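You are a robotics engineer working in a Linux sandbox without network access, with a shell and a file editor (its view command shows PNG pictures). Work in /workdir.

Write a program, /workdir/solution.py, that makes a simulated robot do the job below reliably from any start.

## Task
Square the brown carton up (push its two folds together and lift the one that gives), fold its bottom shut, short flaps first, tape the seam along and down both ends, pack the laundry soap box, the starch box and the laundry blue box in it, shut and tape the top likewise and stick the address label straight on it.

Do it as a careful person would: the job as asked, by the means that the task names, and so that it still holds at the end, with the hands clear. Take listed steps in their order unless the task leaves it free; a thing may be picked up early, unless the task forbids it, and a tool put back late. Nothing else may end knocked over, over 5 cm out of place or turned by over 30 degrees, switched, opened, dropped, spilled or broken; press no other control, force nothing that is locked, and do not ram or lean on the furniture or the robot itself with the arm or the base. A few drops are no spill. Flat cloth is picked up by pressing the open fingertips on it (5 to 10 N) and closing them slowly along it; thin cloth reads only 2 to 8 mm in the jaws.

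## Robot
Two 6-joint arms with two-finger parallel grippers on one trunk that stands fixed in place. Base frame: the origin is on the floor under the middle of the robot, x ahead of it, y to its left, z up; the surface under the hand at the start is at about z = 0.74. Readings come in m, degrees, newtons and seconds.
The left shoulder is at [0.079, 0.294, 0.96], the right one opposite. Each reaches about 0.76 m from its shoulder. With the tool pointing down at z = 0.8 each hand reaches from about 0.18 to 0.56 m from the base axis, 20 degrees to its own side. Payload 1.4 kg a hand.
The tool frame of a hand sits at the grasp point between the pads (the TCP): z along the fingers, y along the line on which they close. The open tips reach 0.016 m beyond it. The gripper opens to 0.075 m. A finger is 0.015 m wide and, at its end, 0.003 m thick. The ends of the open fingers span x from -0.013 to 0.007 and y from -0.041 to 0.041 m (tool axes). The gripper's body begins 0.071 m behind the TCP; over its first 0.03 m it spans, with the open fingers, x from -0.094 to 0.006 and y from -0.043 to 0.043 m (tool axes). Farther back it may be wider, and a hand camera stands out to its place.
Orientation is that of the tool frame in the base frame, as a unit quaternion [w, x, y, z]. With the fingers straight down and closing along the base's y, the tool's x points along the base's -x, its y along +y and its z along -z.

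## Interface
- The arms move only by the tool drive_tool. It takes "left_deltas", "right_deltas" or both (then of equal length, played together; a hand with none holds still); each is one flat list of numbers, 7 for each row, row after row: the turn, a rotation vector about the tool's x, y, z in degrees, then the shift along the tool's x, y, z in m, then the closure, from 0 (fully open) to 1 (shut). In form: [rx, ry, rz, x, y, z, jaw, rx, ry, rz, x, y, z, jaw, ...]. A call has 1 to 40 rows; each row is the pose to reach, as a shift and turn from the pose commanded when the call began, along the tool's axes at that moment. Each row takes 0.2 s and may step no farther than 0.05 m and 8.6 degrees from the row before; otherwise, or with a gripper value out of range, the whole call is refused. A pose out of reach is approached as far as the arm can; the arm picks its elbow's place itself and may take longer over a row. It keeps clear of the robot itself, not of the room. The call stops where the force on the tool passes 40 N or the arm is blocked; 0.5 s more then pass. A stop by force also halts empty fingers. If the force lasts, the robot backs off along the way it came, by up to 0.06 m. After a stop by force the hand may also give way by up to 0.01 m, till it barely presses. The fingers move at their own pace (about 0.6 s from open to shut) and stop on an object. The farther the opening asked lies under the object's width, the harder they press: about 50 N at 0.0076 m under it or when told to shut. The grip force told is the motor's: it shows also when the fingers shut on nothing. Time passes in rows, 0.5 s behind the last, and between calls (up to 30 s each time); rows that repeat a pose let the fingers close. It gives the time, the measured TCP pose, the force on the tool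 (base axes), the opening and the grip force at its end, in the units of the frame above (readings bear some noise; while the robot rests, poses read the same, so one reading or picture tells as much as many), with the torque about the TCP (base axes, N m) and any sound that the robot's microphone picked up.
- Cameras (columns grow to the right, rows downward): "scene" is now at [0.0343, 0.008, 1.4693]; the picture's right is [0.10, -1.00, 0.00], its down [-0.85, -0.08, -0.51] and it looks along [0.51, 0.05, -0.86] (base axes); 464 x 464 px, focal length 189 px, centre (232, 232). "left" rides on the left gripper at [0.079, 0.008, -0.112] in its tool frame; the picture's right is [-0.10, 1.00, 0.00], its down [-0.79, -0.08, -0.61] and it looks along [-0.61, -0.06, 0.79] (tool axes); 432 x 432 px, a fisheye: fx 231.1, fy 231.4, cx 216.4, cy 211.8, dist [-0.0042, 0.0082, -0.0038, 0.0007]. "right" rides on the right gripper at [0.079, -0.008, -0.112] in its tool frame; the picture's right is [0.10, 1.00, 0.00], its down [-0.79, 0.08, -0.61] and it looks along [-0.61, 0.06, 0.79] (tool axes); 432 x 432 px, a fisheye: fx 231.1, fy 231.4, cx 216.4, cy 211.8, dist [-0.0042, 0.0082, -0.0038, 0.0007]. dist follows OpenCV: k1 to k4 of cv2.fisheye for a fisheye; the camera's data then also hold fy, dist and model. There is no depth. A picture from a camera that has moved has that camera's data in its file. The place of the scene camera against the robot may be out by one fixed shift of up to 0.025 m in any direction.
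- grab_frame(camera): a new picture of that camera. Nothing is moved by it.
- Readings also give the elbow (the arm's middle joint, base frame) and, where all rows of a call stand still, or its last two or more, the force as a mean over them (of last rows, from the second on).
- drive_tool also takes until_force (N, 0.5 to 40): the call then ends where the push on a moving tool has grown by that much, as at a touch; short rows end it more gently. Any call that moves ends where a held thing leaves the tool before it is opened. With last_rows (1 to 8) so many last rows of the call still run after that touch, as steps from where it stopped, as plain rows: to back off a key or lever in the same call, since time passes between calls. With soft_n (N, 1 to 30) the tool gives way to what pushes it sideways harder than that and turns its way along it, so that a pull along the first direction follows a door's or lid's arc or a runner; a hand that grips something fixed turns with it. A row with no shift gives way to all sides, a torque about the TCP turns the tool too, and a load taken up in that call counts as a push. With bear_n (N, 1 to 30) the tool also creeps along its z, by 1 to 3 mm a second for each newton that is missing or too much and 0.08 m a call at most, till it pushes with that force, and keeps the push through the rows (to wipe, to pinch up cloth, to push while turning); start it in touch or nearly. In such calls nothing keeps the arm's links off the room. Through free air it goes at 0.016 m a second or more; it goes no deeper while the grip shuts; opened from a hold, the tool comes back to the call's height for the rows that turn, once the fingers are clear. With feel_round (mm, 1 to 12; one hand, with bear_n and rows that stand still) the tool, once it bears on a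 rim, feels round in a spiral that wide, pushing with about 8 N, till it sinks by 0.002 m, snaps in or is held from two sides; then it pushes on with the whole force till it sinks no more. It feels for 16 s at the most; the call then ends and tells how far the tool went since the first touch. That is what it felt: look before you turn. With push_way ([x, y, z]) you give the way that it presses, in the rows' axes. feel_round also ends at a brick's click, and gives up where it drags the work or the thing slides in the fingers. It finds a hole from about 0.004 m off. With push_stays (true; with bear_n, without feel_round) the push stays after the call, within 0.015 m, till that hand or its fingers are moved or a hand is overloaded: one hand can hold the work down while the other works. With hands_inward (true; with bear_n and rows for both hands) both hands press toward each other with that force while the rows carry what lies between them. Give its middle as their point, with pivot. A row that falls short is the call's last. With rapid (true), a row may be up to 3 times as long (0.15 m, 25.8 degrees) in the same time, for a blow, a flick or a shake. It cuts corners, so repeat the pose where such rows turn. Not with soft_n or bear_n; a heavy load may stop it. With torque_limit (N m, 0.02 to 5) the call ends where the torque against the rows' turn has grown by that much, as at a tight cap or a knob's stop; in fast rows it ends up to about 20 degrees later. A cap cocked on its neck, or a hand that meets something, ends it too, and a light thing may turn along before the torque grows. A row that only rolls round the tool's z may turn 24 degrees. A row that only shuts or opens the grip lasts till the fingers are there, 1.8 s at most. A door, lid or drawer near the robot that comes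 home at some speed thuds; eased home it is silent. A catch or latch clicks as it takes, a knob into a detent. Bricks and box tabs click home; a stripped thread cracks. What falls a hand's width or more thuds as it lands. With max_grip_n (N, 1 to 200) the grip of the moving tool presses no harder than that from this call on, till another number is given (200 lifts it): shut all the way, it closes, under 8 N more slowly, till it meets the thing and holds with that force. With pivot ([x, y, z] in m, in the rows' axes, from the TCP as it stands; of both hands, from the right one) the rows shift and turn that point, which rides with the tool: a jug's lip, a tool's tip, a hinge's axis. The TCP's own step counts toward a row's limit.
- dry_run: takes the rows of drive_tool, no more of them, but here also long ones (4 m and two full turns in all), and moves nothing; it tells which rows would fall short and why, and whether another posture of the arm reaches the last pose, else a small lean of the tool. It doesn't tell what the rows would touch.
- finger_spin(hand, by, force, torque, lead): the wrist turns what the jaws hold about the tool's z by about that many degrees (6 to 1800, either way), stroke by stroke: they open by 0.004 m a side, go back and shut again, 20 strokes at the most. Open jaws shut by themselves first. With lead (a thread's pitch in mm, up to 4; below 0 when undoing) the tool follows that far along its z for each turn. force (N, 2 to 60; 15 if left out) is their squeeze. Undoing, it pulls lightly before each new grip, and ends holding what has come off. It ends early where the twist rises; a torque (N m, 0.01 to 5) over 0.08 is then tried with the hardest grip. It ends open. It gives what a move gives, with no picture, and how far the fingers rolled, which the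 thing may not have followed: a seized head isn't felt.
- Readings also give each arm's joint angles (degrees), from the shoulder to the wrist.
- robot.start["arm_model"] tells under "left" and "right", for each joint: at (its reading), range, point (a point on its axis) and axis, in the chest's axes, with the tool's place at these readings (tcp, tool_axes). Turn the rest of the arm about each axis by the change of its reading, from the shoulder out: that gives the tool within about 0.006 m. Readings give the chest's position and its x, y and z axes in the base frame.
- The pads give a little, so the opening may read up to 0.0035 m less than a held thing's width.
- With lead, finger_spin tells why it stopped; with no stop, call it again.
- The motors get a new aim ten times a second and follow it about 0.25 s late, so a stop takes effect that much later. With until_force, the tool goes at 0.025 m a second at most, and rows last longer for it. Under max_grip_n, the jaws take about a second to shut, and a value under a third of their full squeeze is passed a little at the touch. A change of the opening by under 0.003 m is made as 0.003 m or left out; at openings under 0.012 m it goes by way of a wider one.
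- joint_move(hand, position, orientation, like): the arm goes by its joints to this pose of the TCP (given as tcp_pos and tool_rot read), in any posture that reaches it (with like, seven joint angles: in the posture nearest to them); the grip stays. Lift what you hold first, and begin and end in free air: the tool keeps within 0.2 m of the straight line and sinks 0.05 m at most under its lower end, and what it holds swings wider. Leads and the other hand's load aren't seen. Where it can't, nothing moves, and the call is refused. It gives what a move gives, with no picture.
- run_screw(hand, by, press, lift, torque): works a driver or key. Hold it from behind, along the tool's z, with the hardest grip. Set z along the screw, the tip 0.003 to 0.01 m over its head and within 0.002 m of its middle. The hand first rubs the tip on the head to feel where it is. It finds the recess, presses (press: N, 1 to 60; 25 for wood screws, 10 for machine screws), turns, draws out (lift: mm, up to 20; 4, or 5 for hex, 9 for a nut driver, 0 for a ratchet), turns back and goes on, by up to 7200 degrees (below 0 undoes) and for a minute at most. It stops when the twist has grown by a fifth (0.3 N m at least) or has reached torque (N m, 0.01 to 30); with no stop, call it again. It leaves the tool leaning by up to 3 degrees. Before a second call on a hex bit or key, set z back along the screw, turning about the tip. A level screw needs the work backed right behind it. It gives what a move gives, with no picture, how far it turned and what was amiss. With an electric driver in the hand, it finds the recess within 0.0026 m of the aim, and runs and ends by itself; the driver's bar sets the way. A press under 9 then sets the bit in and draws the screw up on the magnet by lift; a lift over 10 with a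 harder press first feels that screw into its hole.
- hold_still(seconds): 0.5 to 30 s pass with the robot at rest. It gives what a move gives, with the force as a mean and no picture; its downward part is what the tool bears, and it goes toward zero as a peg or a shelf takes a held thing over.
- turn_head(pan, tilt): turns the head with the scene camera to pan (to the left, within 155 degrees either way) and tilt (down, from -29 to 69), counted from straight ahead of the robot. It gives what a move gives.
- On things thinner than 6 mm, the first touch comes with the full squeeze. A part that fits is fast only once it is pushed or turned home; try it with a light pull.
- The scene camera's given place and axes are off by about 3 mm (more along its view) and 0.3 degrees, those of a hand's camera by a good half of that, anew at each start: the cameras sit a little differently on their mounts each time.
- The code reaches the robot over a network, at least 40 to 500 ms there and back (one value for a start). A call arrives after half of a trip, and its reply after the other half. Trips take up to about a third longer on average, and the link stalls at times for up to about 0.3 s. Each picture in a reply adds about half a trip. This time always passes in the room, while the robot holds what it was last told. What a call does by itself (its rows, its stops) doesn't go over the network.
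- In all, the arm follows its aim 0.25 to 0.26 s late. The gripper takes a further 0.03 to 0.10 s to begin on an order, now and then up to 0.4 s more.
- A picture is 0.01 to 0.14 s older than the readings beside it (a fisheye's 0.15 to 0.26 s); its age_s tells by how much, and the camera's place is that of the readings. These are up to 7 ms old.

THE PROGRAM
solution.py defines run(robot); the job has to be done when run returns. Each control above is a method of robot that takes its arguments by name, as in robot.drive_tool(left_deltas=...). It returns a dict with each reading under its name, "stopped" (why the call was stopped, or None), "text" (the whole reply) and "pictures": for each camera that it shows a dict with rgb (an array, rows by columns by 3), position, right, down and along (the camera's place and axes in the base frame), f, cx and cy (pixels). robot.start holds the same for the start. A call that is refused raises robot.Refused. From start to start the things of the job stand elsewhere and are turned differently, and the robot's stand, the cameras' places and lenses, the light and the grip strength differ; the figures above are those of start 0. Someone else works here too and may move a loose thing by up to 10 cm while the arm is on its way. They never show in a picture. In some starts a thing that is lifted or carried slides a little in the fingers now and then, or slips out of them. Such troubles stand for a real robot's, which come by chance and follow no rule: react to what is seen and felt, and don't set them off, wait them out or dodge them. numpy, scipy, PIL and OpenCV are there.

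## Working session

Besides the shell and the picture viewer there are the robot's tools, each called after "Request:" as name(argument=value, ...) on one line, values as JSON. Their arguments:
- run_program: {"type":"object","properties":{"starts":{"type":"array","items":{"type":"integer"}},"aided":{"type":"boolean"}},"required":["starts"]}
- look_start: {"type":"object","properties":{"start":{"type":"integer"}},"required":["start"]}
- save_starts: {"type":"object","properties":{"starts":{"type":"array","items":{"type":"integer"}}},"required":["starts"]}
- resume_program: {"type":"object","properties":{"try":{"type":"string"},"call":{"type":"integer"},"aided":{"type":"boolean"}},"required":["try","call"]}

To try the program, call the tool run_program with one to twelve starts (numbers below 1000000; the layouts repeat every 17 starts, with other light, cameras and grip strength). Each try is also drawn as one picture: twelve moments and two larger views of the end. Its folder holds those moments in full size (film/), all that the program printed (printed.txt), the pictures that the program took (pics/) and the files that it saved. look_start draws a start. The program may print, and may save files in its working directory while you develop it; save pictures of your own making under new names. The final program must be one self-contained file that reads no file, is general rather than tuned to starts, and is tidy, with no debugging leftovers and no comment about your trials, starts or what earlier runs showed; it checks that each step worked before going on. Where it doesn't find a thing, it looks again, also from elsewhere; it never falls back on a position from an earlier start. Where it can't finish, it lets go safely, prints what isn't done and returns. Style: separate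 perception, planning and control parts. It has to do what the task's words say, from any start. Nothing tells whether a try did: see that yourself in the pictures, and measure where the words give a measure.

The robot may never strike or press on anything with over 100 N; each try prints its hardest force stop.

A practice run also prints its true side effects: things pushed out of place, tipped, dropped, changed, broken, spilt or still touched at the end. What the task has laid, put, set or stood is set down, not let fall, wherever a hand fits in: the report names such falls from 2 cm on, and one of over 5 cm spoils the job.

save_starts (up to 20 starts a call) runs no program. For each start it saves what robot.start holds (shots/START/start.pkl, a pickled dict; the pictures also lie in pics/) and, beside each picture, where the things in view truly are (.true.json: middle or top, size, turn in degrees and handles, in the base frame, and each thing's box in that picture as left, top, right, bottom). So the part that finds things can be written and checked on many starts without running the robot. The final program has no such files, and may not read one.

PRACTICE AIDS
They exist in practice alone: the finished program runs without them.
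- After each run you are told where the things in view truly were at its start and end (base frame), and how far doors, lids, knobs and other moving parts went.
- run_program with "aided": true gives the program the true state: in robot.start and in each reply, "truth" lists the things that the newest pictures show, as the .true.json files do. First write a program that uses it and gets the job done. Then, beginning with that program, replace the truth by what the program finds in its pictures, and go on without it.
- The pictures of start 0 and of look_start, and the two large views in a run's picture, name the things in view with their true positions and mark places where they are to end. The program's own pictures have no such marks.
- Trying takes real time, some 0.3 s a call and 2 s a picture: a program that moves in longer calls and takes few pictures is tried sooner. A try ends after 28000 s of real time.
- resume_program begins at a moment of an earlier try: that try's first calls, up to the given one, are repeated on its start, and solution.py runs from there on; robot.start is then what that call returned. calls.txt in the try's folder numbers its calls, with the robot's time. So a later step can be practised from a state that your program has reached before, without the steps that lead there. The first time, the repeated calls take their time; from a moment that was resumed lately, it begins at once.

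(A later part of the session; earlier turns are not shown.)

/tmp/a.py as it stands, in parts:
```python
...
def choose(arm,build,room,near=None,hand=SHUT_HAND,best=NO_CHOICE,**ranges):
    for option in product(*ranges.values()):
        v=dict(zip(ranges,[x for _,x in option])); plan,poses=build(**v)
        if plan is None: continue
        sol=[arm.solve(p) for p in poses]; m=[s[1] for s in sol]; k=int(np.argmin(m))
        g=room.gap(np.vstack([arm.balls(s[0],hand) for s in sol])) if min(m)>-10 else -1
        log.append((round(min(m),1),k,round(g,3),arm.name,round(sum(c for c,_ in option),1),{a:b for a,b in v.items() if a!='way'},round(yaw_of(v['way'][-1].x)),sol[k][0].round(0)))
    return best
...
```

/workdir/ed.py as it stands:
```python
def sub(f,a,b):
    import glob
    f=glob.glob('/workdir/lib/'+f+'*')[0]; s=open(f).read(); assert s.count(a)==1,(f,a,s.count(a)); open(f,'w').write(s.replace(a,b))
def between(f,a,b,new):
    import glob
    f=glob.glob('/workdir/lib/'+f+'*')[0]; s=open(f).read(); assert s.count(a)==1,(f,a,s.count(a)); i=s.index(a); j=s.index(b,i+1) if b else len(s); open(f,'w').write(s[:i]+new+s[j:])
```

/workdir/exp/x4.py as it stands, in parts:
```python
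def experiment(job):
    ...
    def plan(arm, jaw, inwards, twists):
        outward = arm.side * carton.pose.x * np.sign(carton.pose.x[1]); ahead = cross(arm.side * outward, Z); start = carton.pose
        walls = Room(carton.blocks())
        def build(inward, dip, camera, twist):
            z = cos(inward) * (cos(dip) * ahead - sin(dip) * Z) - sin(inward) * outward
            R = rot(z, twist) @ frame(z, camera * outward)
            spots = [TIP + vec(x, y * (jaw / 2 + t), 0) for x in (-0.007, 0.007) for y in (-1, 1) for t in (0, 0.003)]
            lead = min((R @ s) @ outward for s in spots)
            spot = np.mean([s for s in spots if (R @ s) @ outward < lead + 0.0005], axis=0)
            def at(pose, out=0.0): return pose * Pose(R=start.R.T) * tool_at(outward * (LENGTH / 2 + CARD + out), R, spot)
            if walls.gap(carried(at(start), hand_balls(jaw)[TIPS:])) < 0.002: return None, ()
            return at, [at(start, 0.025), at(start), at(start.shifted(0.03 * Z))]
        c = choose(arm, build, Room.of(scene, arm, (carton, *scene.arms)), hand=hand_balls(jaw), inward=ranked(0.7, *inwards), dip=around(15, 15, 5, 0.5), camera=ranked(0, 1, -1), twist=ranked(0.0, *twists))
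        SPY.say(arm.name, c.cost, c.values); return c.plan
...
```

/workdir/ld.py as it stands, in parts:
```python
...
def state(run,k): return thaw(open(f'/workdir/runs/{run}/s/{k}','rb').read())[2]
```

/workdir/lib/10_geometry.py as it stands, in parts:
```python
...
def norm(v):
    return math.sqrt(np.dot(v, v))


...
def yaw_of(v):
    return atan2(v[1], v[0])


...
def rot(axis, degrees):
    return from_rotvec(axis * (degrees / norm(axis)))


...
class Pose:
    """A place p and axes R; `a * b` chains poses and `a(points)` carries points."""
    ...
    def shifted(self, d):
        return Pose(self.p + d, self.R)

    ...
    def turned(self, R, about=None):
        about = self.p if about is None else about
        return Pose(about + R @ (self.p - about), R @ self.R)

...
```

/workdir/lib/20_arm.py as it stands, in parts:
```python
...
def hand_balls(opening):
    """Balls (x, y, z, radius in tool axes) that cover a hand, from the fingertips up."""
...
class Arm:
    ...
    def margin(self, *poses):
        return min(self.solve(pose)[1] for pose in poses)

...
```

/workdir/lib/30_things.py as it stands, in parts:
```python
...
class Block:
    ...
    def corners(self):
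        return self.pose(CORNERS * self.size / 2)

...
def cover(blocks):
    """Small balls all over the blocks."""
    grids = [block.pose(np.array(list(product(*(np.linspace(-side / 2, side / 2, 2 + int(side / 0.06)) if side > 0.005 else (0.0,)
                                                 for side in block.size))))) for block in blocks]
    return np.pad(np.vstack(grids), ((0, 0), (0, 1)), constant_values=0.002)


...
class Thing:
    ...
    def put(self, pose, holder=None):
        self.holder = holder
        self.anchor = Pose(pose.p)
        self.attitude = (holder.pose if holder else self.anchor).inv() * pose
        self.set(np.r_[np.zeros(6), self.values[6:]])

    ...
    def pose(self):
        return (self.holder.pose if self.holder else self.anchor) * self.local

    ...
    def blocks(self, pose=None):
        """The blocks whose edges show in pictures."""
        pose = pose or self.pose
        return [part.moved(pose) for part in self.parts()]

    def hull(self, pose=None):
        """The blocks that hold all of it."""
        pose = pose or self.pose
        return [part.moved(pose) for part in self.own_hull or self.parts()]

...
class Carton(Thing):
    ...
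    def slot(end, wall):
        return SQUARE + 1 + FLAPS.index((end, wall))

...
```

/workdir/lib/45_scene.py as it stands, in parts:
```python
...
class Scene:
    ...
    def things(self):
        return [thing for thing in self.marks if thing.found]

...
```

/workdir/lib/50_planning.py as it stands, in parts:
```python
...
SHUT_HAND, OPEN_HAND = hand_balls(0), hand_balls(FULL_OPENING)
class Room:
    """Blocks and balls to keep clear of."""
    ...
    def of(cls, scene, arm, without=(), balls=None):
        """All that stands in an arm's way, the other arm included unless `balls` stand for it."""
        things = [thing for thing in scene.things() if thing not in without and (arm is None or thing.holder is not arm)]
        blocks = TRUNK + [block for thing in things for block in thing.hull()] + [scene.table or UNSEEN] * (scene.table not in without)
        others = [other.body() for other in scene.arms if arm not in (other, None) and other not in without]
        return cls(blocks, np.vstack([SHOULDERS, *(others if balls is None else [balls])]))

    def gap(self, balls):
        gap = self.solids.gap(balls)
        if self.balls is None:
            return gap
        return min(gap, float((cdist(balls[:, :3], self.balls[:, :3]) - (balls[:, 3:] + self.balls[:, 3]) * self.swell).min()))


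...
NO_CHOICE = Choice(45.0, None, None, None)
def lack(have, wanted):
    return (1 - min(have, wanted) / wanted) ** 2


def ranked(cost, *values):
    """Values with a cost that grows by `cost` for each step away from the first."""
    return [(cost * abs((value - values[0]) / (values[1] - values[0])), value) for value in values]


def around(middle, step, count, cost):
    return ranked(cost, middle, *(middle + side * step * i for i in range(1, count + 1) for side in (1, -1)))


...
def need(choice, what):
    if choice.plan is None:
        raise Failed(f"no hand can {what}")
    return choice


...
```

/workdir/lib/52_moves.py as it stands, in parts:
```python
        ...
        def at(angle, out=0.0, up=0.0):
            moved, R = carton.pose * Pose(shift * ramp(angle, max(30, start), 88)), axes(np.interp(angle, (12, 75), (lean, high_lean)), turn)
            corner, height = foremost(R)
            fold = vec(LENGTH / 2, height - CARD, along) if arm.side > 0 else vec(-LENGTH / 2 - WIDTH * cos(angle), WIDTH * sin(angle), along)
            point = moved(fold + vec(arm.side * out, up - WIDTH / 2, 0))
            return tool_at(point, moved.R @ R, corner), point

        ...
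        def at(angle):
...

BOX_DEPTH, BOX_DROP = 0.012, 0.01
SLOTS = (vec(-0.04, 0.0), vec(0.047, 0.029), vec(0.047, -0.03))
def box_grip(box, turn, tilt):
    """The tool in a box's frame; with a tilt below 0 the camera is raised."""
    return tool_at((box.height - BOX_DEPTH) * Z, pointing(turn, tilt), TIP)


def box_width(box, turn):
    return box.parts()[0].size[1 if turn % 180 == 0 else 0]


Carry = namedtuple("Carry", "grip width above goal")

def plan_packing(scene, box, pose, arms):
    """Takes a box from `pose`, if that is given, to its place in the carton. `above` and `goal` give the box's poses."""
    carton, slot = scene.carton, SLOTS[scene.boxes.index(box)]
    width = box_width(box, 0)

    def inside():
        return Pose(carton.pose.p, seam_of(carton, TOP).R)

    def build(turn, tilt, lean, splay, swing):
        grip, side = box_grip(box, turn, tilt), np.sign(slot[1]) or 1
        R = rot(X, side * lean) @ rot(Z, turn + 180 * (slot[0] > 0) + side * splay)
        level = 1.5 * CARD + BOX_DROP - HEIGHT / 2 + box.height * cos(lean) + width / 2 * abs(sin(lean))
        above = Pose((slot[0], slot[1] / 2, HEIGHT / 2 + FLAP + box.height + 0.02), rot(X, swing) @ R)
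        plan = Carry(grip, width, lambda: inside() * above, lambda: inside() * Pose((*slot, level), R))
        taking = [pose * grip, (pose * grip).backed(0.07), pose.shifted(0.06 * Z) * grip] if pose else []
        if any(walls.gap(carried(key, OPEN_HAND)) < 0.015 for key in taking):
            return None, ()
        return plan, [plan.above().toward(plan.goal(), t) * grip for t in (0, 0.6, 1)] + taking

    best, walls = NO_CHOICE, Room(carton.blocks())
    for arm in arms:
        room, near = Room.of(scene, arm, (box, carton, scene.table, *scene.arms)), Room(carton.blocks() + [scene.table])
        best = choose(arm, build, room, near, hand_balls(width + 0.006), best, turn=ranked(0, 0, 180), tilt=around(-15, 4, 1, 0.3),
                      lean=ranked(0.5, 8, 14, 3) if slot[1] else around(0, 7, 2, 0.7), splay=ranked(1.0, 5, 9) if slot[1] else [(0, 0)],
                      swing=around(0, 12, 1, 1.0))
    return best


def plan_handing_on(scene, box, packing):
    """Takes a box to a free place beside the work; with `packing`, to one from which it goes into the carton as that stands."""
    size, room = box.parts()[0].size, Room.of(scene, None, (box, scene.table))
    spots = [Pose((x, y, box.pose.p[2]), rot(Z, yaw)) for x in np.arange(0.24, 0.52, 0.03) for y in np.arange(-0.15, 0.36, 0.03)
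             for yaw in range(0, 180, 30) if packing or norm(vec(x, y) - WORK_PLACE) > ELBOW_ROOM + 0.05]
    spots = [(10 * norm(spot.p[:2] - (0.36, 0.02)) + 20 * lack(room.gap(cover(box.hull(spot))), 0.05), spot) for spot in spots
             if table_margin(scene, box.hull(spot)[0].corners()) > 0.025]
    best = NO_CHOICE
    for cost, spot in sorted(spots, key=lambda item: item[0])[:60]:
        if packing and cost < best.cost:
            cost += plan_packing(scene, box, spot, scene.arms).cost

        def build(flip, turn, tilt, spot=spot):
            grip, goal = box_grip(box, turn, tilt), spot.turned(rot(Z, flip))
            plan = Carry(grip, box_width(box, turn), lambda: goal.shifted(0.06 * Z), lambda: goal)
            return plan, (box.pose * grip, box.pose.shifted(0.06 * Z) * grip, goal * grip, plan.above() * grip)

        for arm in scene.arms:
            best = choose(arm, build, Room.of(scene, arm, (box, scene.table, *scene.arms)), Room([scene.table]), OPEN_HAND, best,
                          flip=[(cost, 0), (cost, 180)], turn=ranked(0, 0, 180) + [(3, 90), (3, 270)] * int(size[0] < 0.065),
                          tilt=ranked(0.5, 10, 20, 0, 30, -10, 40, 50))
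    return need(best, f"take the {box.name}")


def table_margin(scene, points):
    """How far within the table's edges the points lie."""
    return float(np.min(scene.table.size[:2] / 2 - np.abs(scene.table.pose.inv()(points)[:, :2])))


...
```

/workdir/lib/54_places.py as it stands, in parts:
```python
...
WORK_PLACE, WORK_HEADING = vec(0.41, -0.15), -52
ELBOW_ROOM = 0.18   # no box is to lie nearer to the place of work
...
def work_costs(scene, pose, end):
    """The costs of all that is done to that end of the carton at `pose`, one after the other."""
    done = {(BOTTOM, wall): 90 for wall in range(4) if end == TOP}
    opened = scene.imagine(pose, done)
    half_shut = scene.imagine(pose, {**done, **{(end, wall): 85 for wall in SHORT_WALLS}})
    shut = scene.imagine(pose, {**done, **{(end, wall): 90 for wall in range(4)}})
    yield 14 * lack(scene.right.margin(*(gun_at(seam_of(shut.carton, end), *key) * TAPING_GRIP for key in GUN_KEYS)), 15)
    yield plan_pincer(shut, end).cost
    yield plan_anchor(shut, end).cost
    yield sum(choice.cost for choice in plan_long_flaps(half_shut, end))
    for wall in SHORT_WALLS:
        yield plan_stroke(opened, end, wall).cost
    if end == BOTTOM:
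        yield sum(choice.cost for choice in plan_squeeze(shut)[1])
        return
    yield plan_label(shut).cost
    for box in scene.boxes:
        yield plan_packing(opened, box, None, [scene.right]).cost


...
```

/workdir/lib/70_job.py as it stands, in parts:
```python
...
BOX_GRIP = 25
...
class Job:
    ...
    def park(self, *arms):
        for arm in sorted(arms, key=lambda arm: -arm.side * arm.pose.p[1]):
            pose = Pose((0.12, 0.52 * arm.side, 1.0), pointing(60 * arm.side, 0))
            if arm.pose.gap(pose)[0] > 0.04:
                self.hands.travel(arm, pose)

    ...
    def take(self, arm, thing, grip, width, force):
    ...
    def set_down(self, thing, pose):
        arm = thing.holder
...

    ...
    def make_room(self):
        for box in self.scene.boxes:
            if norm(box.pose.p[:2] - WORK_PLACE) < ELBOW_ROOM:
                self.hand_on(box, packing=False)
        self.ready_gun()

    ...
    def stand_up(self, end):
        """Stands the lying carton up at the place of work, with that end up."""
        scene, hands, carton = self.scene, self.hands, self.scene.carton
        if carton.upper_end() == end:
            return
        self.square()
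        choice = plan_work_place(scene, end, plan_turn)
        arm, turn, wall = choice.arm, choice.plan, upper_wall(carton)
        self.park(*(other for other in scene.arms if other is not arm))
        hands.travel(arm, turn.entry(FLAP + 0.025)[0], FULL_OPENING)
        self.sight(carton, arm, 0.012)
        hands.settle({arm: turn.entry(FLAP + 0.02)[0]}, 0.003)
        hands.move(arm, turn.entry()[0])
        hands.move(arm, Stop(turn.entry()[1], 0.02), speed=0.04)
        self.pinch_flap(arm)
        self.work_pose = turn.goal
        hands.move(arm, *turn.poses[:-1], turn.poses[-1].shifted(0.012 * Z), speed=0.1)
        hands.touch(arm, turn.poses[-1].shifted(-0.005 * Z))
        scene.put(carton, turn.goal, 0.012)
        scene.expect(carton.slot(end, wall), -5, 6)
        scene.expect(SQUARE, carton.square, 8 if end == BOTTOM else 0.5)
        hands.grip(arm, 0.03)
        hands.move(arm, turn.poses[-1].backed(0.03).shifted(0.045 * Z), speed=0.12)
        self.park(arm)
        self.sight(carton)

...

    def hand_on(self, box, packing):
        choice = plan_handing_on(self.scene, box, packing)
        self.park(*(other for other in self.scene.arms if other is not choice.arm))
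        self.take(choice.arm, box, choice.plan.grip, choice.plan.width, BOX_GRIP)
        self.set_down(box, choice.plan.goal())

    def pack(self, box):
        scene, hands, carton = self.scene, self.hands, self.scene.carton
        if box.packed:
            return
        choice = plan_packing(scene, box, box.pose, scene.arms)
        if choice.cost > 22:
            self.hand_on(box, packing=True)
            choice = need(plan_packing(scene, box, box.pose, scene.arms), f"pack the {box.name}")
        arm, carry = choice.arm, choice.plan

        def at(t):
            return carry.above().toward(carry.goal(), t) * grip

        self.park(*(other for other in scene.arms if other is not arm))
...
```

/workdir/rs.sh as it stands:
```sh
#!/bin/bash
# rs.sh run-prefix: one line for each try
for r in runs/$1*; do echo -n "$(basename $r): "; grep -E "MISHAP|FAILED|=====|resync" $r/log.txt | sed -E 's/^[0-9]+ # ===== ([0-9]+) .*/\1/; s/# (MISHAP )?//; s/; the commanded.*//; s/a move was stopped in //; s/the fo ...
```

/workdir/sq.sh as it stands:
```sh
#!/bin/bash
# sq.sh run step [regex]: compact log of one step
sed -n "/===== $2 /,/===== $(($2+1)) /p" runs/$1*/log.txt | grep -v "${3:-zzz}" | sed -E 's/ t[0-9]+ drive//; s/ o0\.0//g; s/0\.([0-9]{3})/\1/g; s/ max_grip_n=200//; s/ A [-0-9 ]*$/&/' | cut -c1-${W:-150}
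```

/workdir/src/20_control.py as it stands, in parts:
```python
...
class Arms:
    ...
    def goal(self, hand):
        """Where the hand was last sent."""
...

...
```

View /workdir/runs/089_start12/film.png

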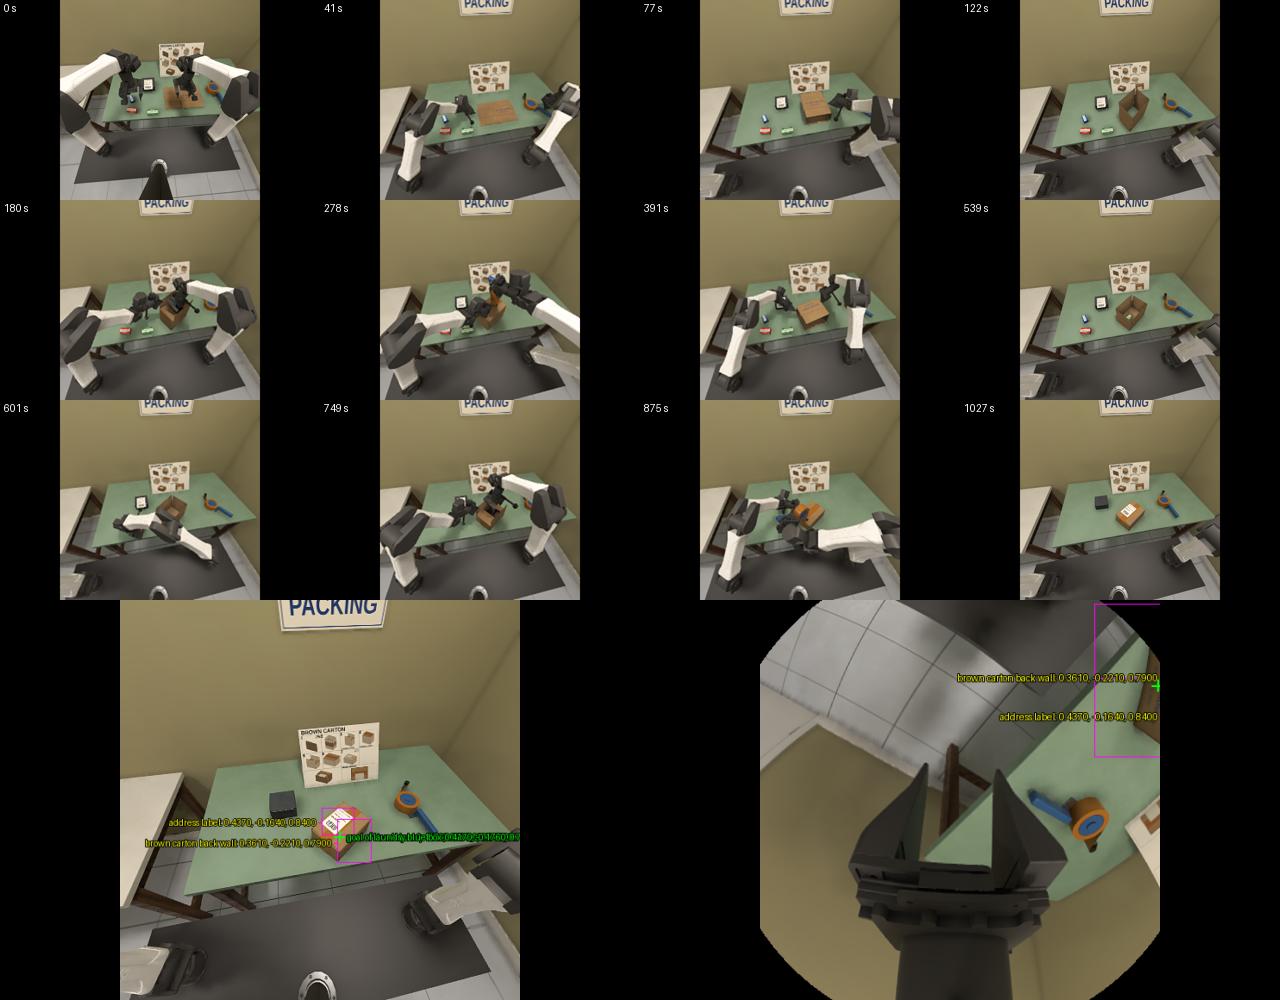

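```bash
cd /workdir; ./rs.sh 089; cat /tmp/fake.out; W=170 ./sq.sh 089_start12 17; ls runs/089_start12 runs/089_start12/film
```

```text
089_start12: 0|1|2|3|4|5|6|7|8|9|226 resync left [-0.2  0.4  2.6 -2.5 -1.2 -0.6]|10|11|272 row 5 (left hand): the held thing left the tool|12|13|14|15|16|17|18|534 ===== end real 1793|

089_start13: 0|1|2|3|47 resync right [-1.4  1.  -0.4  0.2 -0.9 -0.9]|4|5|6|7|8|9|10|250 resync right [-0.6  1.  -2.7  1.3 -0.3  0.1]|11|277 row 5 (left hand): the held thing left the tool|12|341 resync right [-0.   1.3 -2.9  1.5  0.2  0.4]|13|14|15|16|17|18|539 ===== end real 1901|

089_start14: 0|1|2|3|46 resync right [-1.2  1.3 -0.  -0.4 -0.7 -1.7]|4|5|6|7|8|9|10|231 no hand can take the laundry soap box|11|276 no hand can take the starch box|282 no hand can take the starch box|287 no hand can take the starch box|305 row 21 (left hand): the held thing left the tool|12|13|14|15|16|17|18|548 ===== end real 1952|

089_start15: 0|1|31 resync right [ 0.6 -0.8  1.8 -1.  -0.6  0.2]|2|3|4|5|6|7|8|9|10|253 no hand can take the laundry soap box|258 no hand can take the laundry soap box|263 no hand can take the laundry soap box|268 no hand can take the laundry soap box|273 no hand can take the laundry soap box|273 FAILED Failed('no hand can take the laundry soap box') |

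0 sim 1089 calls 339 real 37 
1 sim 1078 calls 337 real 36 
2 sim 1129 calls 351 real 94 
3 sim 1094 calls 340 real 36 
4 sim 1113 calls 349 real 50 
5 sim 487 calls 150 real 23  FAILED 10 pack the laundry soap box: no hand can take the laundry soap box @pack:507 hand_on:496 plan_handing_on:415 need:141
6 sim 1057 calls 327 real 41 
7 sim 1086 calls 339 real 38 
8 sim 1109 calls 349 real 36 
9 sim 1086 calls 340 real 51 
10 sim 1104 calls 340 real 52 
11 sim 491 calls 149 real 30  FAILED 10 pack the laundry soap box: no hand can take the laundry soap box @pack:507 hand_on:496 plan_handing_on:415 need:141
493 # ===== 17 stick the label on real 1650
493 # plan_label left c0.2 yaw=0 tilt=14 camera=-1 (0s)
494 L31 L[482 056 827 F -1 1 1 o25.0] 
495 look left feeder 145/0.82 [15 -2 1] A 90 90 90 90 89 90 90 90 90
496 L2 L[492 058 820 F -2 1 2 o25.0] 
497 L2 L[492 056 820 F -0 1 -1 o25.0] 
498 look left feeder 141/0.79 [15 -2 1] A 90 90 90 90 89 90 90 90 90
499 L5 L[518 054 826 F -2 0 2 o25.0] 
500 L2 L[518 055 822 F -1 1 2 o25.0] 
501 L1 L[519 055 829 F -2 -0 2 o0.3] 
502 L30 L[487 058 958 F 1 0 -2 o0.3] 
503 look left carton 48/0.77 [16 -2 0] A 90 90 90 90 89 90 90 90 90
504 L8 L[405 -118 930 F -0 1 1 o0.3] 
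505 look left gun 39/0.19 [14 -5 -0] carton 162/0.82 [17 -4 0] A 89 90 90 90 90 90 90 90 90
506 L2 L[403 -125 919 F -1 2 1 o0.3] 
507 L2 L[405 -126 921 F -1 1 2 o0.3] 
508 L15 L[401 -122 860 F -1 1 4 o0.3] @475 -134 790 y-54 t90
508 # plan_touch right c0.0 azimuth=17.9 tilt=10 roll=0 (0s)
509 R13 R[446 -189 884 F -4 -1 -0] 
510 R6 R[447 -186 855 F 2 -0 14] 
511 L3 L[401 -123 868 F -0 -1 0 o14.0] 
512 L12 L[371 -079 902 F 2 -1 -2 o14.2] 
513 L27 L[106 522 995 F 0 -0 -1 o14.2] 
514 R39 R[475 -186 872 F 0 -0 -1] 
515 R5 R[477 -186 928 F -0 -0 -0] 
516 look right carton 89/0.82 [16 -2 0] A 89 90 90 90 90 90 90 90 90
516 # ===== 18 put the tape gun back real 1754
runs/089_start12:
calls.txt
film
film.png
k
lag.txt
log.txt
pics
printed.txt
s
solution.py

runs/089_start12/film:
00_0s.png
01_41s.png
02_77s.png
03_122s.png
04_180s.png
05_278s.png
06_391s.png
07_539s.png
08_601s.png
09_749s.png
10_875s.png
11_1027s.png
```

```bash
cd /workdir && W=190 ./sq.sh 089_start12 11; W=190 ./sq.sh 089_start13 11 | head -24;  W=190 ./sq.sh 089_start14 11 | sed -n '20,50p'
```

```text
263 # ===== 11 pack the starch box real 868
263 # plan_packing None c45.0  (0s)
263 # plan_handing_on left c2.1 flip=0 turn=180 tilt=10 (9s)
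264 R12 R[118 -505 995 F 1 -2 1 o55.9] 
265 L21 L[358 213 850 F 0 0 1 o72.7] 
266 look left carton 21/0.67 [16 -0 -0] starch 68/0.88 [14 -0 -0] blue 56/0.75 [15 0 -0] A 88 90 90 90 90 0 0 0 -7
267 L3 L[355 206 813 F 0 -0 2 o72.7] 
268 look left carton 34/0.75 [16 -0 -0] starch 76/0.88 [15 -0 -0] blue 64/0.80 [15 0 -0] A 88 90 90 90 90 0 0 0 -7
269 L2 L[354 204 807 F 0 1 1 o72.7] 
270 L3 L[354 197 778 F 0 -1 2 o72.7] 
271 L1 max_grip_n=25 L[354 197 778 F -1 -1 3 o45.8] 
272 L5 L[355 197 838 F 1 -0 -1 o34.2]  !! stopped in row 5 (left hand): the held thing left the tool; the commanded pose is now the measured one
272 # MISHAP a move was stopped in row 5 (left hand): the held thing left the tool; the commanded pose is now the measured one
273 t534 hold_ seconds=1 
274 L21 L[103 522 996 F -0 -0 -2] 
275 look scene carton 68/0.92 [17 -1 -0] A 88 90 90 90 90 0 0 0 -7
276 t541 turn_ pan=-10 tilt=50 
277 look scene carton 68/0.92 [17 -0 -0] A 88 90 90 90 90 0 0 0 -7
278 t542 turn_ pan=-10 tilt=50 
278 # plan_view left c0.2 azimuth=180 elevation=60 distance=0.24 roll=-90 aside=-22 (0s)
279 L19 L[300 149 854 F -0 2 1] 
280 look left starch 62/0.68 [15 -0 0] A 88 90 90 90 90 0 0 0 -7
281 L19 L[101 521 997 F 0 1 -1] 
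281 # plan_packing None c45.0  (0s)
281 # plan_handing_on left c1.9 flip=0 turn=180 tilt=10 (9s)
282 L21 L[358 210 851 F -0 0 0 o75.0] 
283 look left carton 17/0.58 [17 -0 -0] starch 68/0.88 [15 0 0] blue 56/0.76 [15 1 -0] A 88 90 90 90 90 0 0 0 -7
284 L3 L[354 204 813 F 2 0 0 o75.0] 
285 look left carton 26/0.67 [17 -0 -0] starch 76/0.88 [14 0 0] blue 64/0.81 [15 1 -0] A 88 90 90 90 90 0 0 0 -7
286 L2 L[354 202 809 F 0 -0 1 o75.0] 
287 L3 L[353 197 778 F 1 -0 1 o75.0] 
288 L1 max_grip_n=25 L[352 196 777 F -1 0 -0 o45.8] 
289 L5 L[352 196 835 F 0 0 -2 o45.8] 
290 look left carton 20/0.69 [17 -0 -0] starch 55/0.82 [16 1 2] blue 60/0.82 [15 1 -0] A 88 90 90 90 90 0 0 0 -7
291 L10 L[374 054 827 F 1 -1 -2 o45.8] 
292 look left carton 67/0.81 [16 0 -0] starch 56/0.76 [16 -2 2] A 88 90 90 90 90 0 0 0 -7
293 L4 L[377 057 792 F -1 -1 1 o45.8] 
294 L19 until_force=8 L[377 057 779 F 1 1 2 o45.8]  !! stopped in row 16 (left hand): the force on the tool changed by as much as was asked; the commanded pose now lies on the row's line, as
295 L1 L[378 057 779 F -2 2 1 o70.7] 
296 L4 L[365 064 844 F 0 0 -0 o70.7] 
297 look left leaflet 17/0.35 carton 76/0.84 [16 1 -0] starch 70/0.87 [15 -2 0] A 88 90 90 90 90 0 0 0 -7
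297 # plan_packing right c1.3 turn=0 tilt=-19 lean=14 splay=5 swing=0 (0s)
298 L16 L[103 522 997 F 0 3 2 o70.7] 
299 R31 R[358 062 847 F 1 1 1 o73.8] 
300 look right carton 56/0.88 [16 1 -0] starch 52/0.68 [16 0 0] A 88 90 90 90 90 0 0 0 -7
301 R3 R[368 058 815 F -1 -0 1 o73.8] 
302 look right carton 52/0.88 [16 1 -0] starch 58/0.70 [16 0 0] blue 51/0.79 [16 0 -0] A 88 90 90 90 90 0 0 0 -7
303 R2 R[369 059 809 F 1 3 -0 o73.8] 
304 R3 R[377 054 784 F 0 -1 1 o73.8] 
305 R1 max_grip_n=25 R[376 054 782 F -0 -1 -1 o45.8] 
306 R5 R[376 053 838 F -0 -0 -2 o45.8] 
307 look right carton 60/0.89 [16 0 -0] starch 40/0.68 [16 -0 1] A 88 90 90 90 90 0 0 0 -7
308 R12 R[445 -216 960 F -0 -1 -1 o45.8] 
309 look right carton 100/0.84 [17 1 -0] starch 28/0.59 [18 -2 6] A 88 90 90 90 90 0 0 0 -7
310 R7 R[458 -211 877 F -1 1 0 o45.8] 
311 look right carton 153/0.88 [17 1 -0] starch 41/0.57 [18 -2 7] A 88 90 90 90 90 0 0 0 -7
312 R2 R[458 -211 874 F -3 -1 -1 o45.8] 
313 R2 R[457 -212 873 F 1 2 -1 o45.8] 
314 R9 R[462 -209 792 F -0 1 0 o45.8] 
315 R1 R[462 -208 792 F -2 -0 0 o53.7] 
316 R9 R[448 -218 955 F -1 1 -2 o53.7] 
317 look right carton 108/0.80 [17 1 -0] A 88 90 90 90 90 0 0 0 -6
317 # inside laundry soap box 1241
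317 # inside starch box 2230
317 # inside laundry blue box 0
317 # ===== 12 pack the laundry blue box real 1033
268 # ===== 11 pack the starch box real 935
268 # plan_packing None c45.0  (0s)
268 # plan_handing_on left c2.6 flip=180 turn=0 tilt=10 (8s)
269 R13 R[127 -523 990 F 0 0 0 o55.6] 
270 L12 L[357 195 849 F 2 -0 1 o72.8] 
271 look left carton 66/0.85 [-7 7 0] starch 68/0.88 [-8 7 -0] A 87 90 90 90 90 0 0 0 -6
272 L3 L[359 195 816 F 1 0 0 o72.8] 
273 look left carton 57/0.87 [-7 7 0] starch 76/0.87 [-8 7 -0] A 87 90 90 90 90 0 0 0 -6
274 L2 L[359 195 810 F -0 -1 1 o72.8] 
275 L3 L[364 194 780 F -2 1 1 o72.8] 
276 L1 max_grip_n=25 L[365 194 779 F -1 0 0 o45.6] 
277 L5 L[366 195 839 F -0 -1 -2 o30.0]  !! stopped in row 5 (left hand): the held thing left the tool; the commanded pose is now the measured one
277 # MISHAP a move was stopped in row 5 (left hand): the held thing left the tool; the commanded pose is now the measured one
278 t562 hold_ seconds=1 
279 L12 L[135 511 999 F -1 0 -1] 
280 look scene carton 71/0.91 [-7 8 0] A 87 90 90 90 90 0 0 0 -6
281 t567 turn_ pan=-10 tilt=50 
282 look scene carton 71/0.91 [-7 7 0] A 87 90 90 90 90 0 0 0 -6
283 t569 turn_ pan=-10 tilt=50 
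283 # plan_view left c0.2 azimuth=180 elevation=60 distance=0.24 roll=90 aside=-22 (0s)
284 L10 L[312 237 852 F 1 -0 -0] 
285 look left starch 62/0.88 [-8 7 0] A 87 90 90 90 90 0 0 0 -6
286 L10 L[134 507 1.000 F -1 1 -0] 
286 # plan_packing None c45.0  (0s)
287 R26 R[099 -514 1.007 F -0 2 -2] 
287 # plan_packing None c45.0  (0s)
287 # MISHAP no hand can take the starch box
288 t616 hold_ seconds=1 
289 look scene carton 61/0.85 [14 -5 0] A 89 90 90 90 90 4 0 3 -5
289 # plan_view right c0.1 azimuth=180 elevation=60 distance=0.34 roll=45 aside=-22 (0s)
290 R25 R[266 -109 955 F -0 0 -2] 
291 look right carton 164/0.83 [13 -4 0] A 89 90 90 90 90 4 0 3 -5
291 look right carton 163/0.84 [13 -4 0] A 89 90 90 90 90 5 0 3 -4
292 R26 R[101 -523 1.004 F -1 2 -1] 
292 # plan_packing None c45.0  (0s)
292 # plan_handing_on left c44.7 flip=180 turn=0 tilt=10 (9s)
293 L18 L[388 001 852 F -1 2 3 o72.5] T1,1,0,-5 @461 -117 790 y-56 t90
294 look left carton 71/0.60 [15 3 0] starch 68/0.88 [10 -2 0] A 89 90 90 90 90 5 0 3 -4
295 L3 L[388 011 811 F -1 0 0 o72.8] T1,1,0,-7
296 look left carton 63/0.63 [15 3 0] starch 76/0.88 [9 -2 -0] A 89 90 90 90 90 5 0 3 -4
297 L2 L[390 015 808 F 0 -1 -0 o72.8] 
298 L3 L[394 015 784 F -3 1 4 o72.8] 
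299 L2 L[394 015 781 F -1 -4 6 o72.8] 
300 L2 L[394 016 781 F -4 -4 8 o72.8] 
301 L2 L[393 015 781 F -3 -2 6 o72.8] 
302 L1 max_grip_n=25 L[394 022 779 F 2 -4 6 o45.6] 
303 L5 L[393 031 834 F -1 1 -2 o45.6] 
304 look left carton 62/0.60 [15 3 0] starch 57/0.84 [10 -1 1] A 89 90 90 90 90 5 0 3 -4
305 L21 L[316 039 827 F 1 -0 0 o34.2]  !! stopped in row 21 (left hand): the held thing left the tool; the commanded pose is now the measured one
305 # MISHAP a move was stopped in row 21 (left hand): the held thing left the tool; the commanded pose is now the measured one
306 t664 hold_ seconds=1 
307 L17 L[103 531 998 F 0 3 1] 
308 look scene carton 61/0.89 [13 -4 0] A 89 90 90 90 90 5 0 3 -4
309 t669 turn_ pan=-10 tilt=50 
310 look scene carton 61/0.89 [13 -4 0] A 89 90 90 90 90 5 0 3 -5
```

```bash
cd /workdir && cat ld.py | head -40; cat > /tmp/p.py <<'E'
import sys; sys.path.insert(0,'/workdir')
from ld import *
for run,k in (('089_start15',10),('089_start14',10),('089_start14',11),('089_start12',11),('089_start13',11)):
    job=state(run,k); job=job[2] if isinstance(job,tuple) else job; S=job.scene; box=S.boxes[k-10]
    print(run,k,'carton',S.carton.pose.p.round(3),round(yaw_of(S.carton.pose.x)),[b.pose.p[:2].round(2) for b in S.boxes], 'feeder',S.feeder.pose.p.round(2))
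    for arm in S.arms: c=plan_packing(S,box,None,[arm]); print('  ',arm.name,round(c.cost,1),c.values)
    room=Room.of(S,None,(box,S.table))
    spots=[Pose((x,y,box.pose.p[2]),rot(Z,yaw)) for x in np.arange(0.24,0.52,0.03) for y in np.arange(-0.15,0.36,0.03) for yaw in range(0,180,30)]
    spots=[(10*norm(spot.p[:2]-(0.36,0.02))+20*lack(room.gap(cover(box.hull(spot))),0.05),spot) for spot in spots if table_margin(S,box.hull(spot)[0].corners())>0.025]
    spots.sort(key=lambda s:s[0]); print('  table',S.table.pose.p.round(2),S.table.size.round(2))
    print('  ',[(round(c,1),*s.p[:2].round(2).tolist(),round(yaw_of(s.x)),round(plan_packing(S,box,s,[S.right]).cost)) for c,s in spots[:120:6]])
E
OMP_NUM_THREADS=1 python3 /tmp/p.py
```

```text
from dev import *
import dev, io, zlib
class SPY:
    say=staticmethod(print); roller=staticmethod(lambda *a:0)
dev.SPY=SPY
def thaw(b):
    u=pickle.Unpickler(io.BytesIO(zlib.decompress(b))); u.persistent_load=lambda n: None if n=='@robot' else getattr(dev,n); return u.load()
def shot(run,n):
    f=glob.glob(f'/workdir/runs/{run}/k/{n:03d}_*.pkl')[0]; P=pickle.load(open(f,'rb')); S=thaw(P['scene'])
    return S,View(P),{'left':S.left,'right':S.right}.get(f[:-4].split('_')[-1]),{t['name']:t for t in P['truth']}
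def state(run,k): return thaw(open(f'/workdir/runs/{run}/s/{k}','rb').read())[2]
089_start15 10 carton [ 0.43  -0.157  0.79 ] -52 [array([0.39, 0.24]), array([0.52, 0.23]), array([0.39, 0.13])] feeder [0.59 0.08 0.78]
   left 45.0 None
   right 8.3 {'turn': 180, 'tilt': -15, 'lean': 7, 'splay': 0, 'swing': 0}
  table [ 0.67 -0.25  0.69] [0.72 1.39 0.1 ]
   [(2.2, 0.39, 0.24, 0, 45), (2.5, 0.39, 0.27, 90, 45), (2.8, 0.39, 0.03, 0, 45), (2.8, 0.39, 0.3, 120, 45), (2.9, 0.42, 0.3, 30, 45), (3.1, 0.39, 0.33, 0, 45), (3.2, 0.42, 0.33, 0, 45), (3.2, 0.39, 0.24, 90, 45), (3.5, 0.39, 0.24, 60, 45), (4.0, 0.48, 0.12, 90, 45), (4.5, 0.42, 0.27, 0, 45), (4.7, 0.48, 0.09, 90, 45), (5.5, 0.48, 0.0, 150, 45), (6.3, 0.45, 0.03, 60, 45), (6.7, 0.42, 0.24, 150, 45), (7.4, 0.45, 0.27, 60, 45), (7.9, 0.45, 0.3, 150, 45), (9.3, 0.51, -0.03, 90, 45), (10.2, 0.51, -0.06, 120, 45), (11.1, 0.45, 0.27, 90, 45)]
089_start14 10 carton [ 0.416 -0.153  0.79 ] 124 [array([0.48, 0.24]), array([0.35, 0.05]), array([0.33, 0.25])] feeder [0.54 0.06 0.78]
   left 45.0 None
   right 7.3 {'turn': 0, 'tilt': -15, 'lean': 7, 'splay': 0, 'swing': 0}
  table [ 0.6  -0.21  0.69] [0.71 1.39 0.1 ]
   [(1.7, 0.42, 0.18, 60, 45), (2.1, 0.45, 0.21, 30, 45), (2.2, 0.48, 0.21, 0, 45), (2.4, 0.48, 0.21, 90, 45), (2.5, 0.48, 0.24, 90, 45), (2.7, 0.51, 0.24, 30, 45), (2.7, 0.51, 0.21, 150, 45), (2.8, 0.48, 0.27, 90, 45), (2.9, 0.51, 0.27, 0, 45), (2.9, 0.45, 0.3, 30, 45), (3.0, 0.39, 0.18, 60, 45), (3.0, 0.48, 0.3, 120, 45), (3.2, 0.51, 0.3, 0, 45), (3.2, 0.45, 0.24, 150, 45), (3.2, 0.45, 0.33, 120, 45), (3.3, 0.48, 0.33, 60, 45), (3.4, 0.51, 0.21, 60, 45), (3.4, 0.51, 0.33, 60, 45), (3.6, 0.45, 0.18, 0, 45), (4.2, 0.42, 0.33, 90, 45)]
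089_start14 11 carton [ 0.415 -0.153  0.79 ] 124 [array([ 0.39, -0.12]), array([0.41, 0.02]), array([0.33, 0.25])] feeder [0.54 0.06 0.78]
   left 45.0 None
   right 0.8 {'turn': 0, 'tilt': -19, 'lean': 14, 'splay': 5, 'swing': 0}
  table [ 0.6  -0.21  0.69] [0.71 1.39 0.1 ]
   [(0.1, 0.36, 0.03, 30, 45), (0.3, 0.33, 0.03, 150, 1), (0.4, 0.36, 0.06, 150, 1), (0.5, 0.33, 0.06, 150, 1), (0.7, 0.36, 0.09, 0, 45), (0.7, 0.33, 0.0, 30, 45), (0.8, 0.33, 0.09, 120, 5), (0.8, 0.39, 0.09, 0, 45), (1.0, 0.36, 0.12, 30, 45), (1.0, 0.33, 0.12, 30, 45), (1.0, 0.39, 0.12, 30, 45), (1.2, 0.36, 0.03, 120, 10), (1.4, 0.39, 0.03, 30, 45), (1.7, 0.42, 0.18, 90, 45), (2.0, 0.42, 0.18, 120, 45), (2.1, 0.45, 0.21, 0, 45), (2.2, 0.39, 0.15, 90, 45), (2.3, 0.48, 0.21, 120, 45), (2.4, 0.36, 0.03, 90, 45), (2.5, 0.48, 0.24, 30, 45)]
089_start12 11 carton [ 0.433 -0.182  0.79 ] 128 [array([ 0.41, -0.15]), array([0.37, 0.2 ]), array([0.48, 0.21])] feeder [0.62 0.06 0.78]
   left 45.0 None
   right 1.6 {'turn': 180, 'tilt': -19, 'lean': 14, 'splay': 5, 'swing': 0}
  table [ 0.65 -0.25  0.69] [0.71 1.38 0.1 ]
   [(0.1, 0.36, 0.03, 0, 45), (0.3, 0.39, 0.03, 90, 45), (0.5, 0.39, 0.06, 30, 45), (0.6, 0.42, 0.03, 30, 45), (0.7, 0.36, 0.0, 0, 45), (0.7, 0.42, 0.06, 150, 2), (0.8, 0.39, 0.09, 150, 2), (0.9, 0.42, 0.09, 60, 45), (1.0, 0.45, 0.06, 30, 45), (1.0, 0.36, 0.12, 0, 9), (1.0, 0.39, 0.12, 0, 15), (1.1, 0.45, 0.03, 120, 45), (1.2, 0.45, 0.09, 120, 45), (1.3, 0.36, 0.15, 0, 7), (1.5, 0.48, 0.0, 150, 2), (1.6, 0.36, 0.18, 60, 45), (1.8, 0.48, 0.06, 120, 45), (1.9, 0.36, 0.21, 90, 45), (2.0, 0.36, 0.21, 0, 45), (2.2, 0.36, 0.21, 60, 45)]
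089_start13 11 carton [ 0.411 -0.152  0.79 ] 127 [array([ 0.39, -0.12]), array([0.36, 0.2 ]), array([0.49, 0.3 ])] feeder [0.58 0.18 0.78]
   left 45.0 None
   right 1.9 {'turn': 180, 'tilt': -19, 'lean': 14, 'splay': 5, 'swing': 0}
  table [ 0.63 -0.19  0.69] [1.38 0.71 0.1 ]
   [(0.2, 0.36, 0.03, 30, 45), (0.4, 0.36, 0.06, 150, 2), (0.6, 0.39, 0.06, 150, 2), (0.7, 0.36, 0.09, 150, 2), (0.8, 0.39, 0.09, 30, 45), (0.8, 0.39, 0.06, 120, 45), (0.9, 0.42, 0.09, 120, 45), (1.0, 0.45, 0.06, 120, 45), (1.0, 0.36, 0.12, 120, 8), (1.0, 0.39, 0.12, 60, 45), (1.1, 0.45, 0.09, 120, 45), (1.2, 0.42, 0.12, 60, 45), (1.2, 0.48, 0.03, 30, 45), (1.3, 0.48, 0.03, 60, 45), (1.3, 0.36, 0.15, 150, 45), (1.3, 0.39, 0.15, 90, 45), (1.4, 0.42, 0.15, 60, 45), (1.5, 0.51, 0.03, 30, 45), (1.5, 0.51, 0.0, 30, 45), (1.6, 0.51, -0.03, 120, 45)]
```

```bash
cd /workdir && cat ed.py; cat > e_.py <<'E'
from ed import *
between('52','def plan_handing_on(','def table_margin(','''def plan_carry(scene, box, start, goal, cost, best):
    """Takes a box from one place on the table to another, if that can be done better than `best`."""
    def build(flip, turn, tilt):
        grip, place = box_grip(box, turn, tilt), goal.turned(rot(Z, flip))
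        plan = Carry(grip, box_width(box, turn), lambda: place.shifted(0.06 * Z), lambda: place)
        return plan, (start * grip, start.shifted(0.06 * Z) * grip, place * grip, plan.above() * grip)

    turns = ranked(0, 0, 180) + [(3, 90), (3, 270)] * int(box_width(box, 90) < 0.065)
    for arm in scene.arms:
        best = choose(arm, build, Room.of(scene, arm, (box, scene.table, *scene.arms)), Room([scene.table]), OPEN_HAND, best,
                      flip=[(cost, 0), (cost, 180)], turn=turns, tilt=ranked(0.5, 10, 20, 0, 30, -10, 40, 50))
    return best


def free_spots(scene, box):
    """Ranked poses for a box on the table, the best of them between the two arms and well clear of other things."""
    room = Room.of(scene, None, (box, scene.table))
    spots = [Pose((x, y, box.pose.p[2]), rot(Z, yaw)) for x in np.arange(0.24, 0.55, 0.03) for y in np.arange(-0.48, 0.36, 0.03) for yaw in range(0, 180, 20)]
    spots = [(10 * norm(spot.p[:2] - (0.36, 0.02)) + 20 * lack(room.gap(cover(box.hull(spot))), 0.05), spot) for spot in spots
             if table_margin(scene, box.hull(spot)[0].corners()) > 0.025]
    return sorted((item for item in spots if item[0] < 15), key=lambda item: item[0])


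def plan_clearing(scene, box):
    """Takes a box away from the place of work."""
    best = NO_CHOICE
    for cost, spot in [item for item in free_spots(scene, box) if norm(item[1].p[:2] - WORK_PLACE) > ELBOW_ROOM + 0.05][:80]:
        best = plan_carry(scene, box, box.pose, spot, cost, best)
    return need(best, f"take the {box.name}")


def plan_handing_on(scene, box):
    """Takes a box to a place from which the right hand can pack it, or at least to one from which that hand can take it there."""
    spots, ready, best = free_spots(scene, box), [], NO_CHOICE
    for cost, spot in spots:
        if len(ready) < 60 and max(scene.right.margin(spot * box_grip(box, turn, PACKING_TILT)) for turn in (0, 180)) > 4:
            ready.append((cost + plan_packing(scene, box, spot).cost, spot))
    ready.sort(key=lambda item: item[0])
    for cost, spot in ready:
        best = plan_carry(scene, box, box.pose, spot, cost, best)
    for (cost, relay), (later, spot) in product(spots[:120], ready[:10:4]):
        if cost + later + 10 < best.cost:
            best = plan_carry(scene, box, box.pose, relay, plan_carry(scene, box, relay, spot, cost + later + 10, best).cost, best)
    return need(best, f"take the {box.name}")


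''')
sub('52','BOX_DEPTH, BOX_DROP = 0.012, 0.01','BOX_DEPTH, BOX_DROP, PACKING_TILT = 0.012, 0.01, -15')
sub('52','def plan_packing(scene, box, pose, arms):\n    """Takes a box','def plan_packing(scene, box, pose):\n    """The right hand takes a box')
between('52','    best, walls = NO_CHOICE, Room(carton.blocks())','def plan_carry(','''    walls = Room(carton.blocks())
    room, near = Room.of(scene, scene.right, (box, carton, scene.table, scene.left)), Room(carton.blocks() + [scene.table])
    return choose(scene.right, build, room, near, hand_balls(width + 0.006), turn=ranked(0, 0, 180), tilt=around(PACKING_TILT, 4, 1, 0.3),
                  lean=ranked(0.5, 8, 14, 3) if slot[1] else around(0, 7, 2, 0.7), splay=ranked(1.0, 5, 9) if slot[1] else [(0, 0)],
                  swing=around(0, 12, 1, 1.0))


''')
sub('54','plan_packing(opened, box, None, [scene.right])','plan_packing(opened, box, None)')
sub('70','self.hand_on(box, packing=False)','self.carry(box, plan_clearing(self.scene, box))')
between('70','    def hand_on(self','    def pack(self','''    def carry(self, box, choice):
        self.park(*(other for other in self.scene.arms if other is not choice.arm))
        self.take(choice.arm, box, choice.plan.grip, choice.plan.width, BOX_GRIP)
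        self.set_down(box, choice.plan.goal())

''')
between('70','        choice = plan_packing(scene, box, box.pose, scene.arms)\n','        def at(t):','''        for worst in (plan_packing(scene, box, None).cost + 10, 35):
            if plan_packing(scene, box, box.pose).cost > worst:
                self.carry(box, plan_handing_on(scene, box))
        arm, carry = scene.right, need(plan_packing(scene, box, box.pose), f"pack the {box.name}").plan

''')
sub('70','''        self.park(*(other for other in scene.arms if other is not arm))
        self.take(arm, box, carry.grip''','''        self.park(scene.left)
        self.take(arm, box, carry.grip''')
E
python3 e_.py; cat > /tmp/p.py <<'E'
import sys,time; sys.path.insert(0,'/workdir')
from ld import *
for run,k in (('089_start15',10),('089_start14',10),('089_start14',11),('089_start12',11),('089_start13',11)):
  S=state(run,k).scene
  for box in S.boxes[k-10:]:
    out=f'{run} {box.name} {box.pose.p[:2].round(2)} base {plan_packing(S,box,None).cost:.0f}'
    for worst in (plan_packing(S, box, None).cost + 10, 35):
        c=plan_packing(S,box,box.pose).cost; out+=f' | pack {c:.0f}'
        if c>worst:
            t=time.time()
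            try: ch=plan_handing_on(S,box)
            except Failed as e: out+=str(e); break
            g=ch.plan.goal(); S.put(box,g,0.003); out+=f' {ch.arm.name} c{ch.cost:.0f} -> {g.p[:2].round(2)} {yaw_of(g.x):.0f} ({time.time()-t:.0f}s)'
    print(out,'final',round(plan_packing(S,box,box.pose).cost)); box.found=False
E
OMP_NUM_THREADS=1 python3 /tmp/p.py
```

```text
def sub(f,a,b):
    import glob
    f=glob.glob('/workdir/lib/'+f+'*')[0]; s=open(f).read(); assert s.count(a)==1,(f,a,s.count(a)); open(f,'w').write(s.replace(a,b))
def between(f,a,b,new):
    import glob
    f=glob.glob('/workdir/lib/'+f+'*')[0]; s=open(f).read(); assert s.count(a)==1,(f,a,s.count(a)); i=s.index(a); j=s.index(b,i+1) if b else len(s); open(f,'w').write(s[:i]+new+s[j:])
089_start15 laundry soap box [0.39 0.24] base 8 | pack 45 left c27 -> [0.39 0.27] 40 (9s) | pack 45 right c14 -> [ 0.39 -0.36] -40 (5s) final 8
089_start15 starch box [0.52 0.23] base 2 | pack 45 left c20 -> [0.39 0.24] 20 (7s) | pack 45 right c8 -> [ 0.39 -0.36] 60 (5s) final 2
089_start15 laundry blue box [0.39 0.13] base 21 | pack 24 | pack 24 final 24
089_start14 laundry soap box [0.48 0.24] base 7 | pack 45 left c25 -> [0.42 0.18] 60 (9s) | pack 45 right c13 -> [ 0.33 -0.33] -40 (7s) final 7
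089_start14 starch box [0.35 0.05] base 1 | pack 45 left c1 -> [0.33 0.06] -40 (4s) | pack 1 final 1
089_start14 laundry blue box [0.33 0.25] base 22 | pack 45 left c22 -> [0.33 0.06] -40 (7s) | pack 22 final 22
089_start14 starch box [0.41 0.02] base 1 | pack 45no hand can take the starch box final 45
089_start14 laundry blue box [0.33 0.25] base 23 | pack 45 left c24 -> [0.33 0.06] -40 (7s) | pack 23 final 23
089_start12 starch box [0.37 0.2 ] base 2 | pack 45 left c2 -> [0.39 0.06] 160 (4s) | pack 2 final 2
089_start12 laundry blue box [0.48 0.21] base 11 | pack 45 left c11 -> [0.36 0.06] -40 (7s) | pack 11 final 11
089_start13 starch box [0.36 0.2 ] base 2 | pack 45 left c3 -> [0.36 0.09] -20 (4s) | pack 2 final 2
089_start13 laundry blue box [0.49 0.3 ] base 22 | pack 45 left c23 -> [0.33 0.06] 120 (6s) | pack 22 final 22
```

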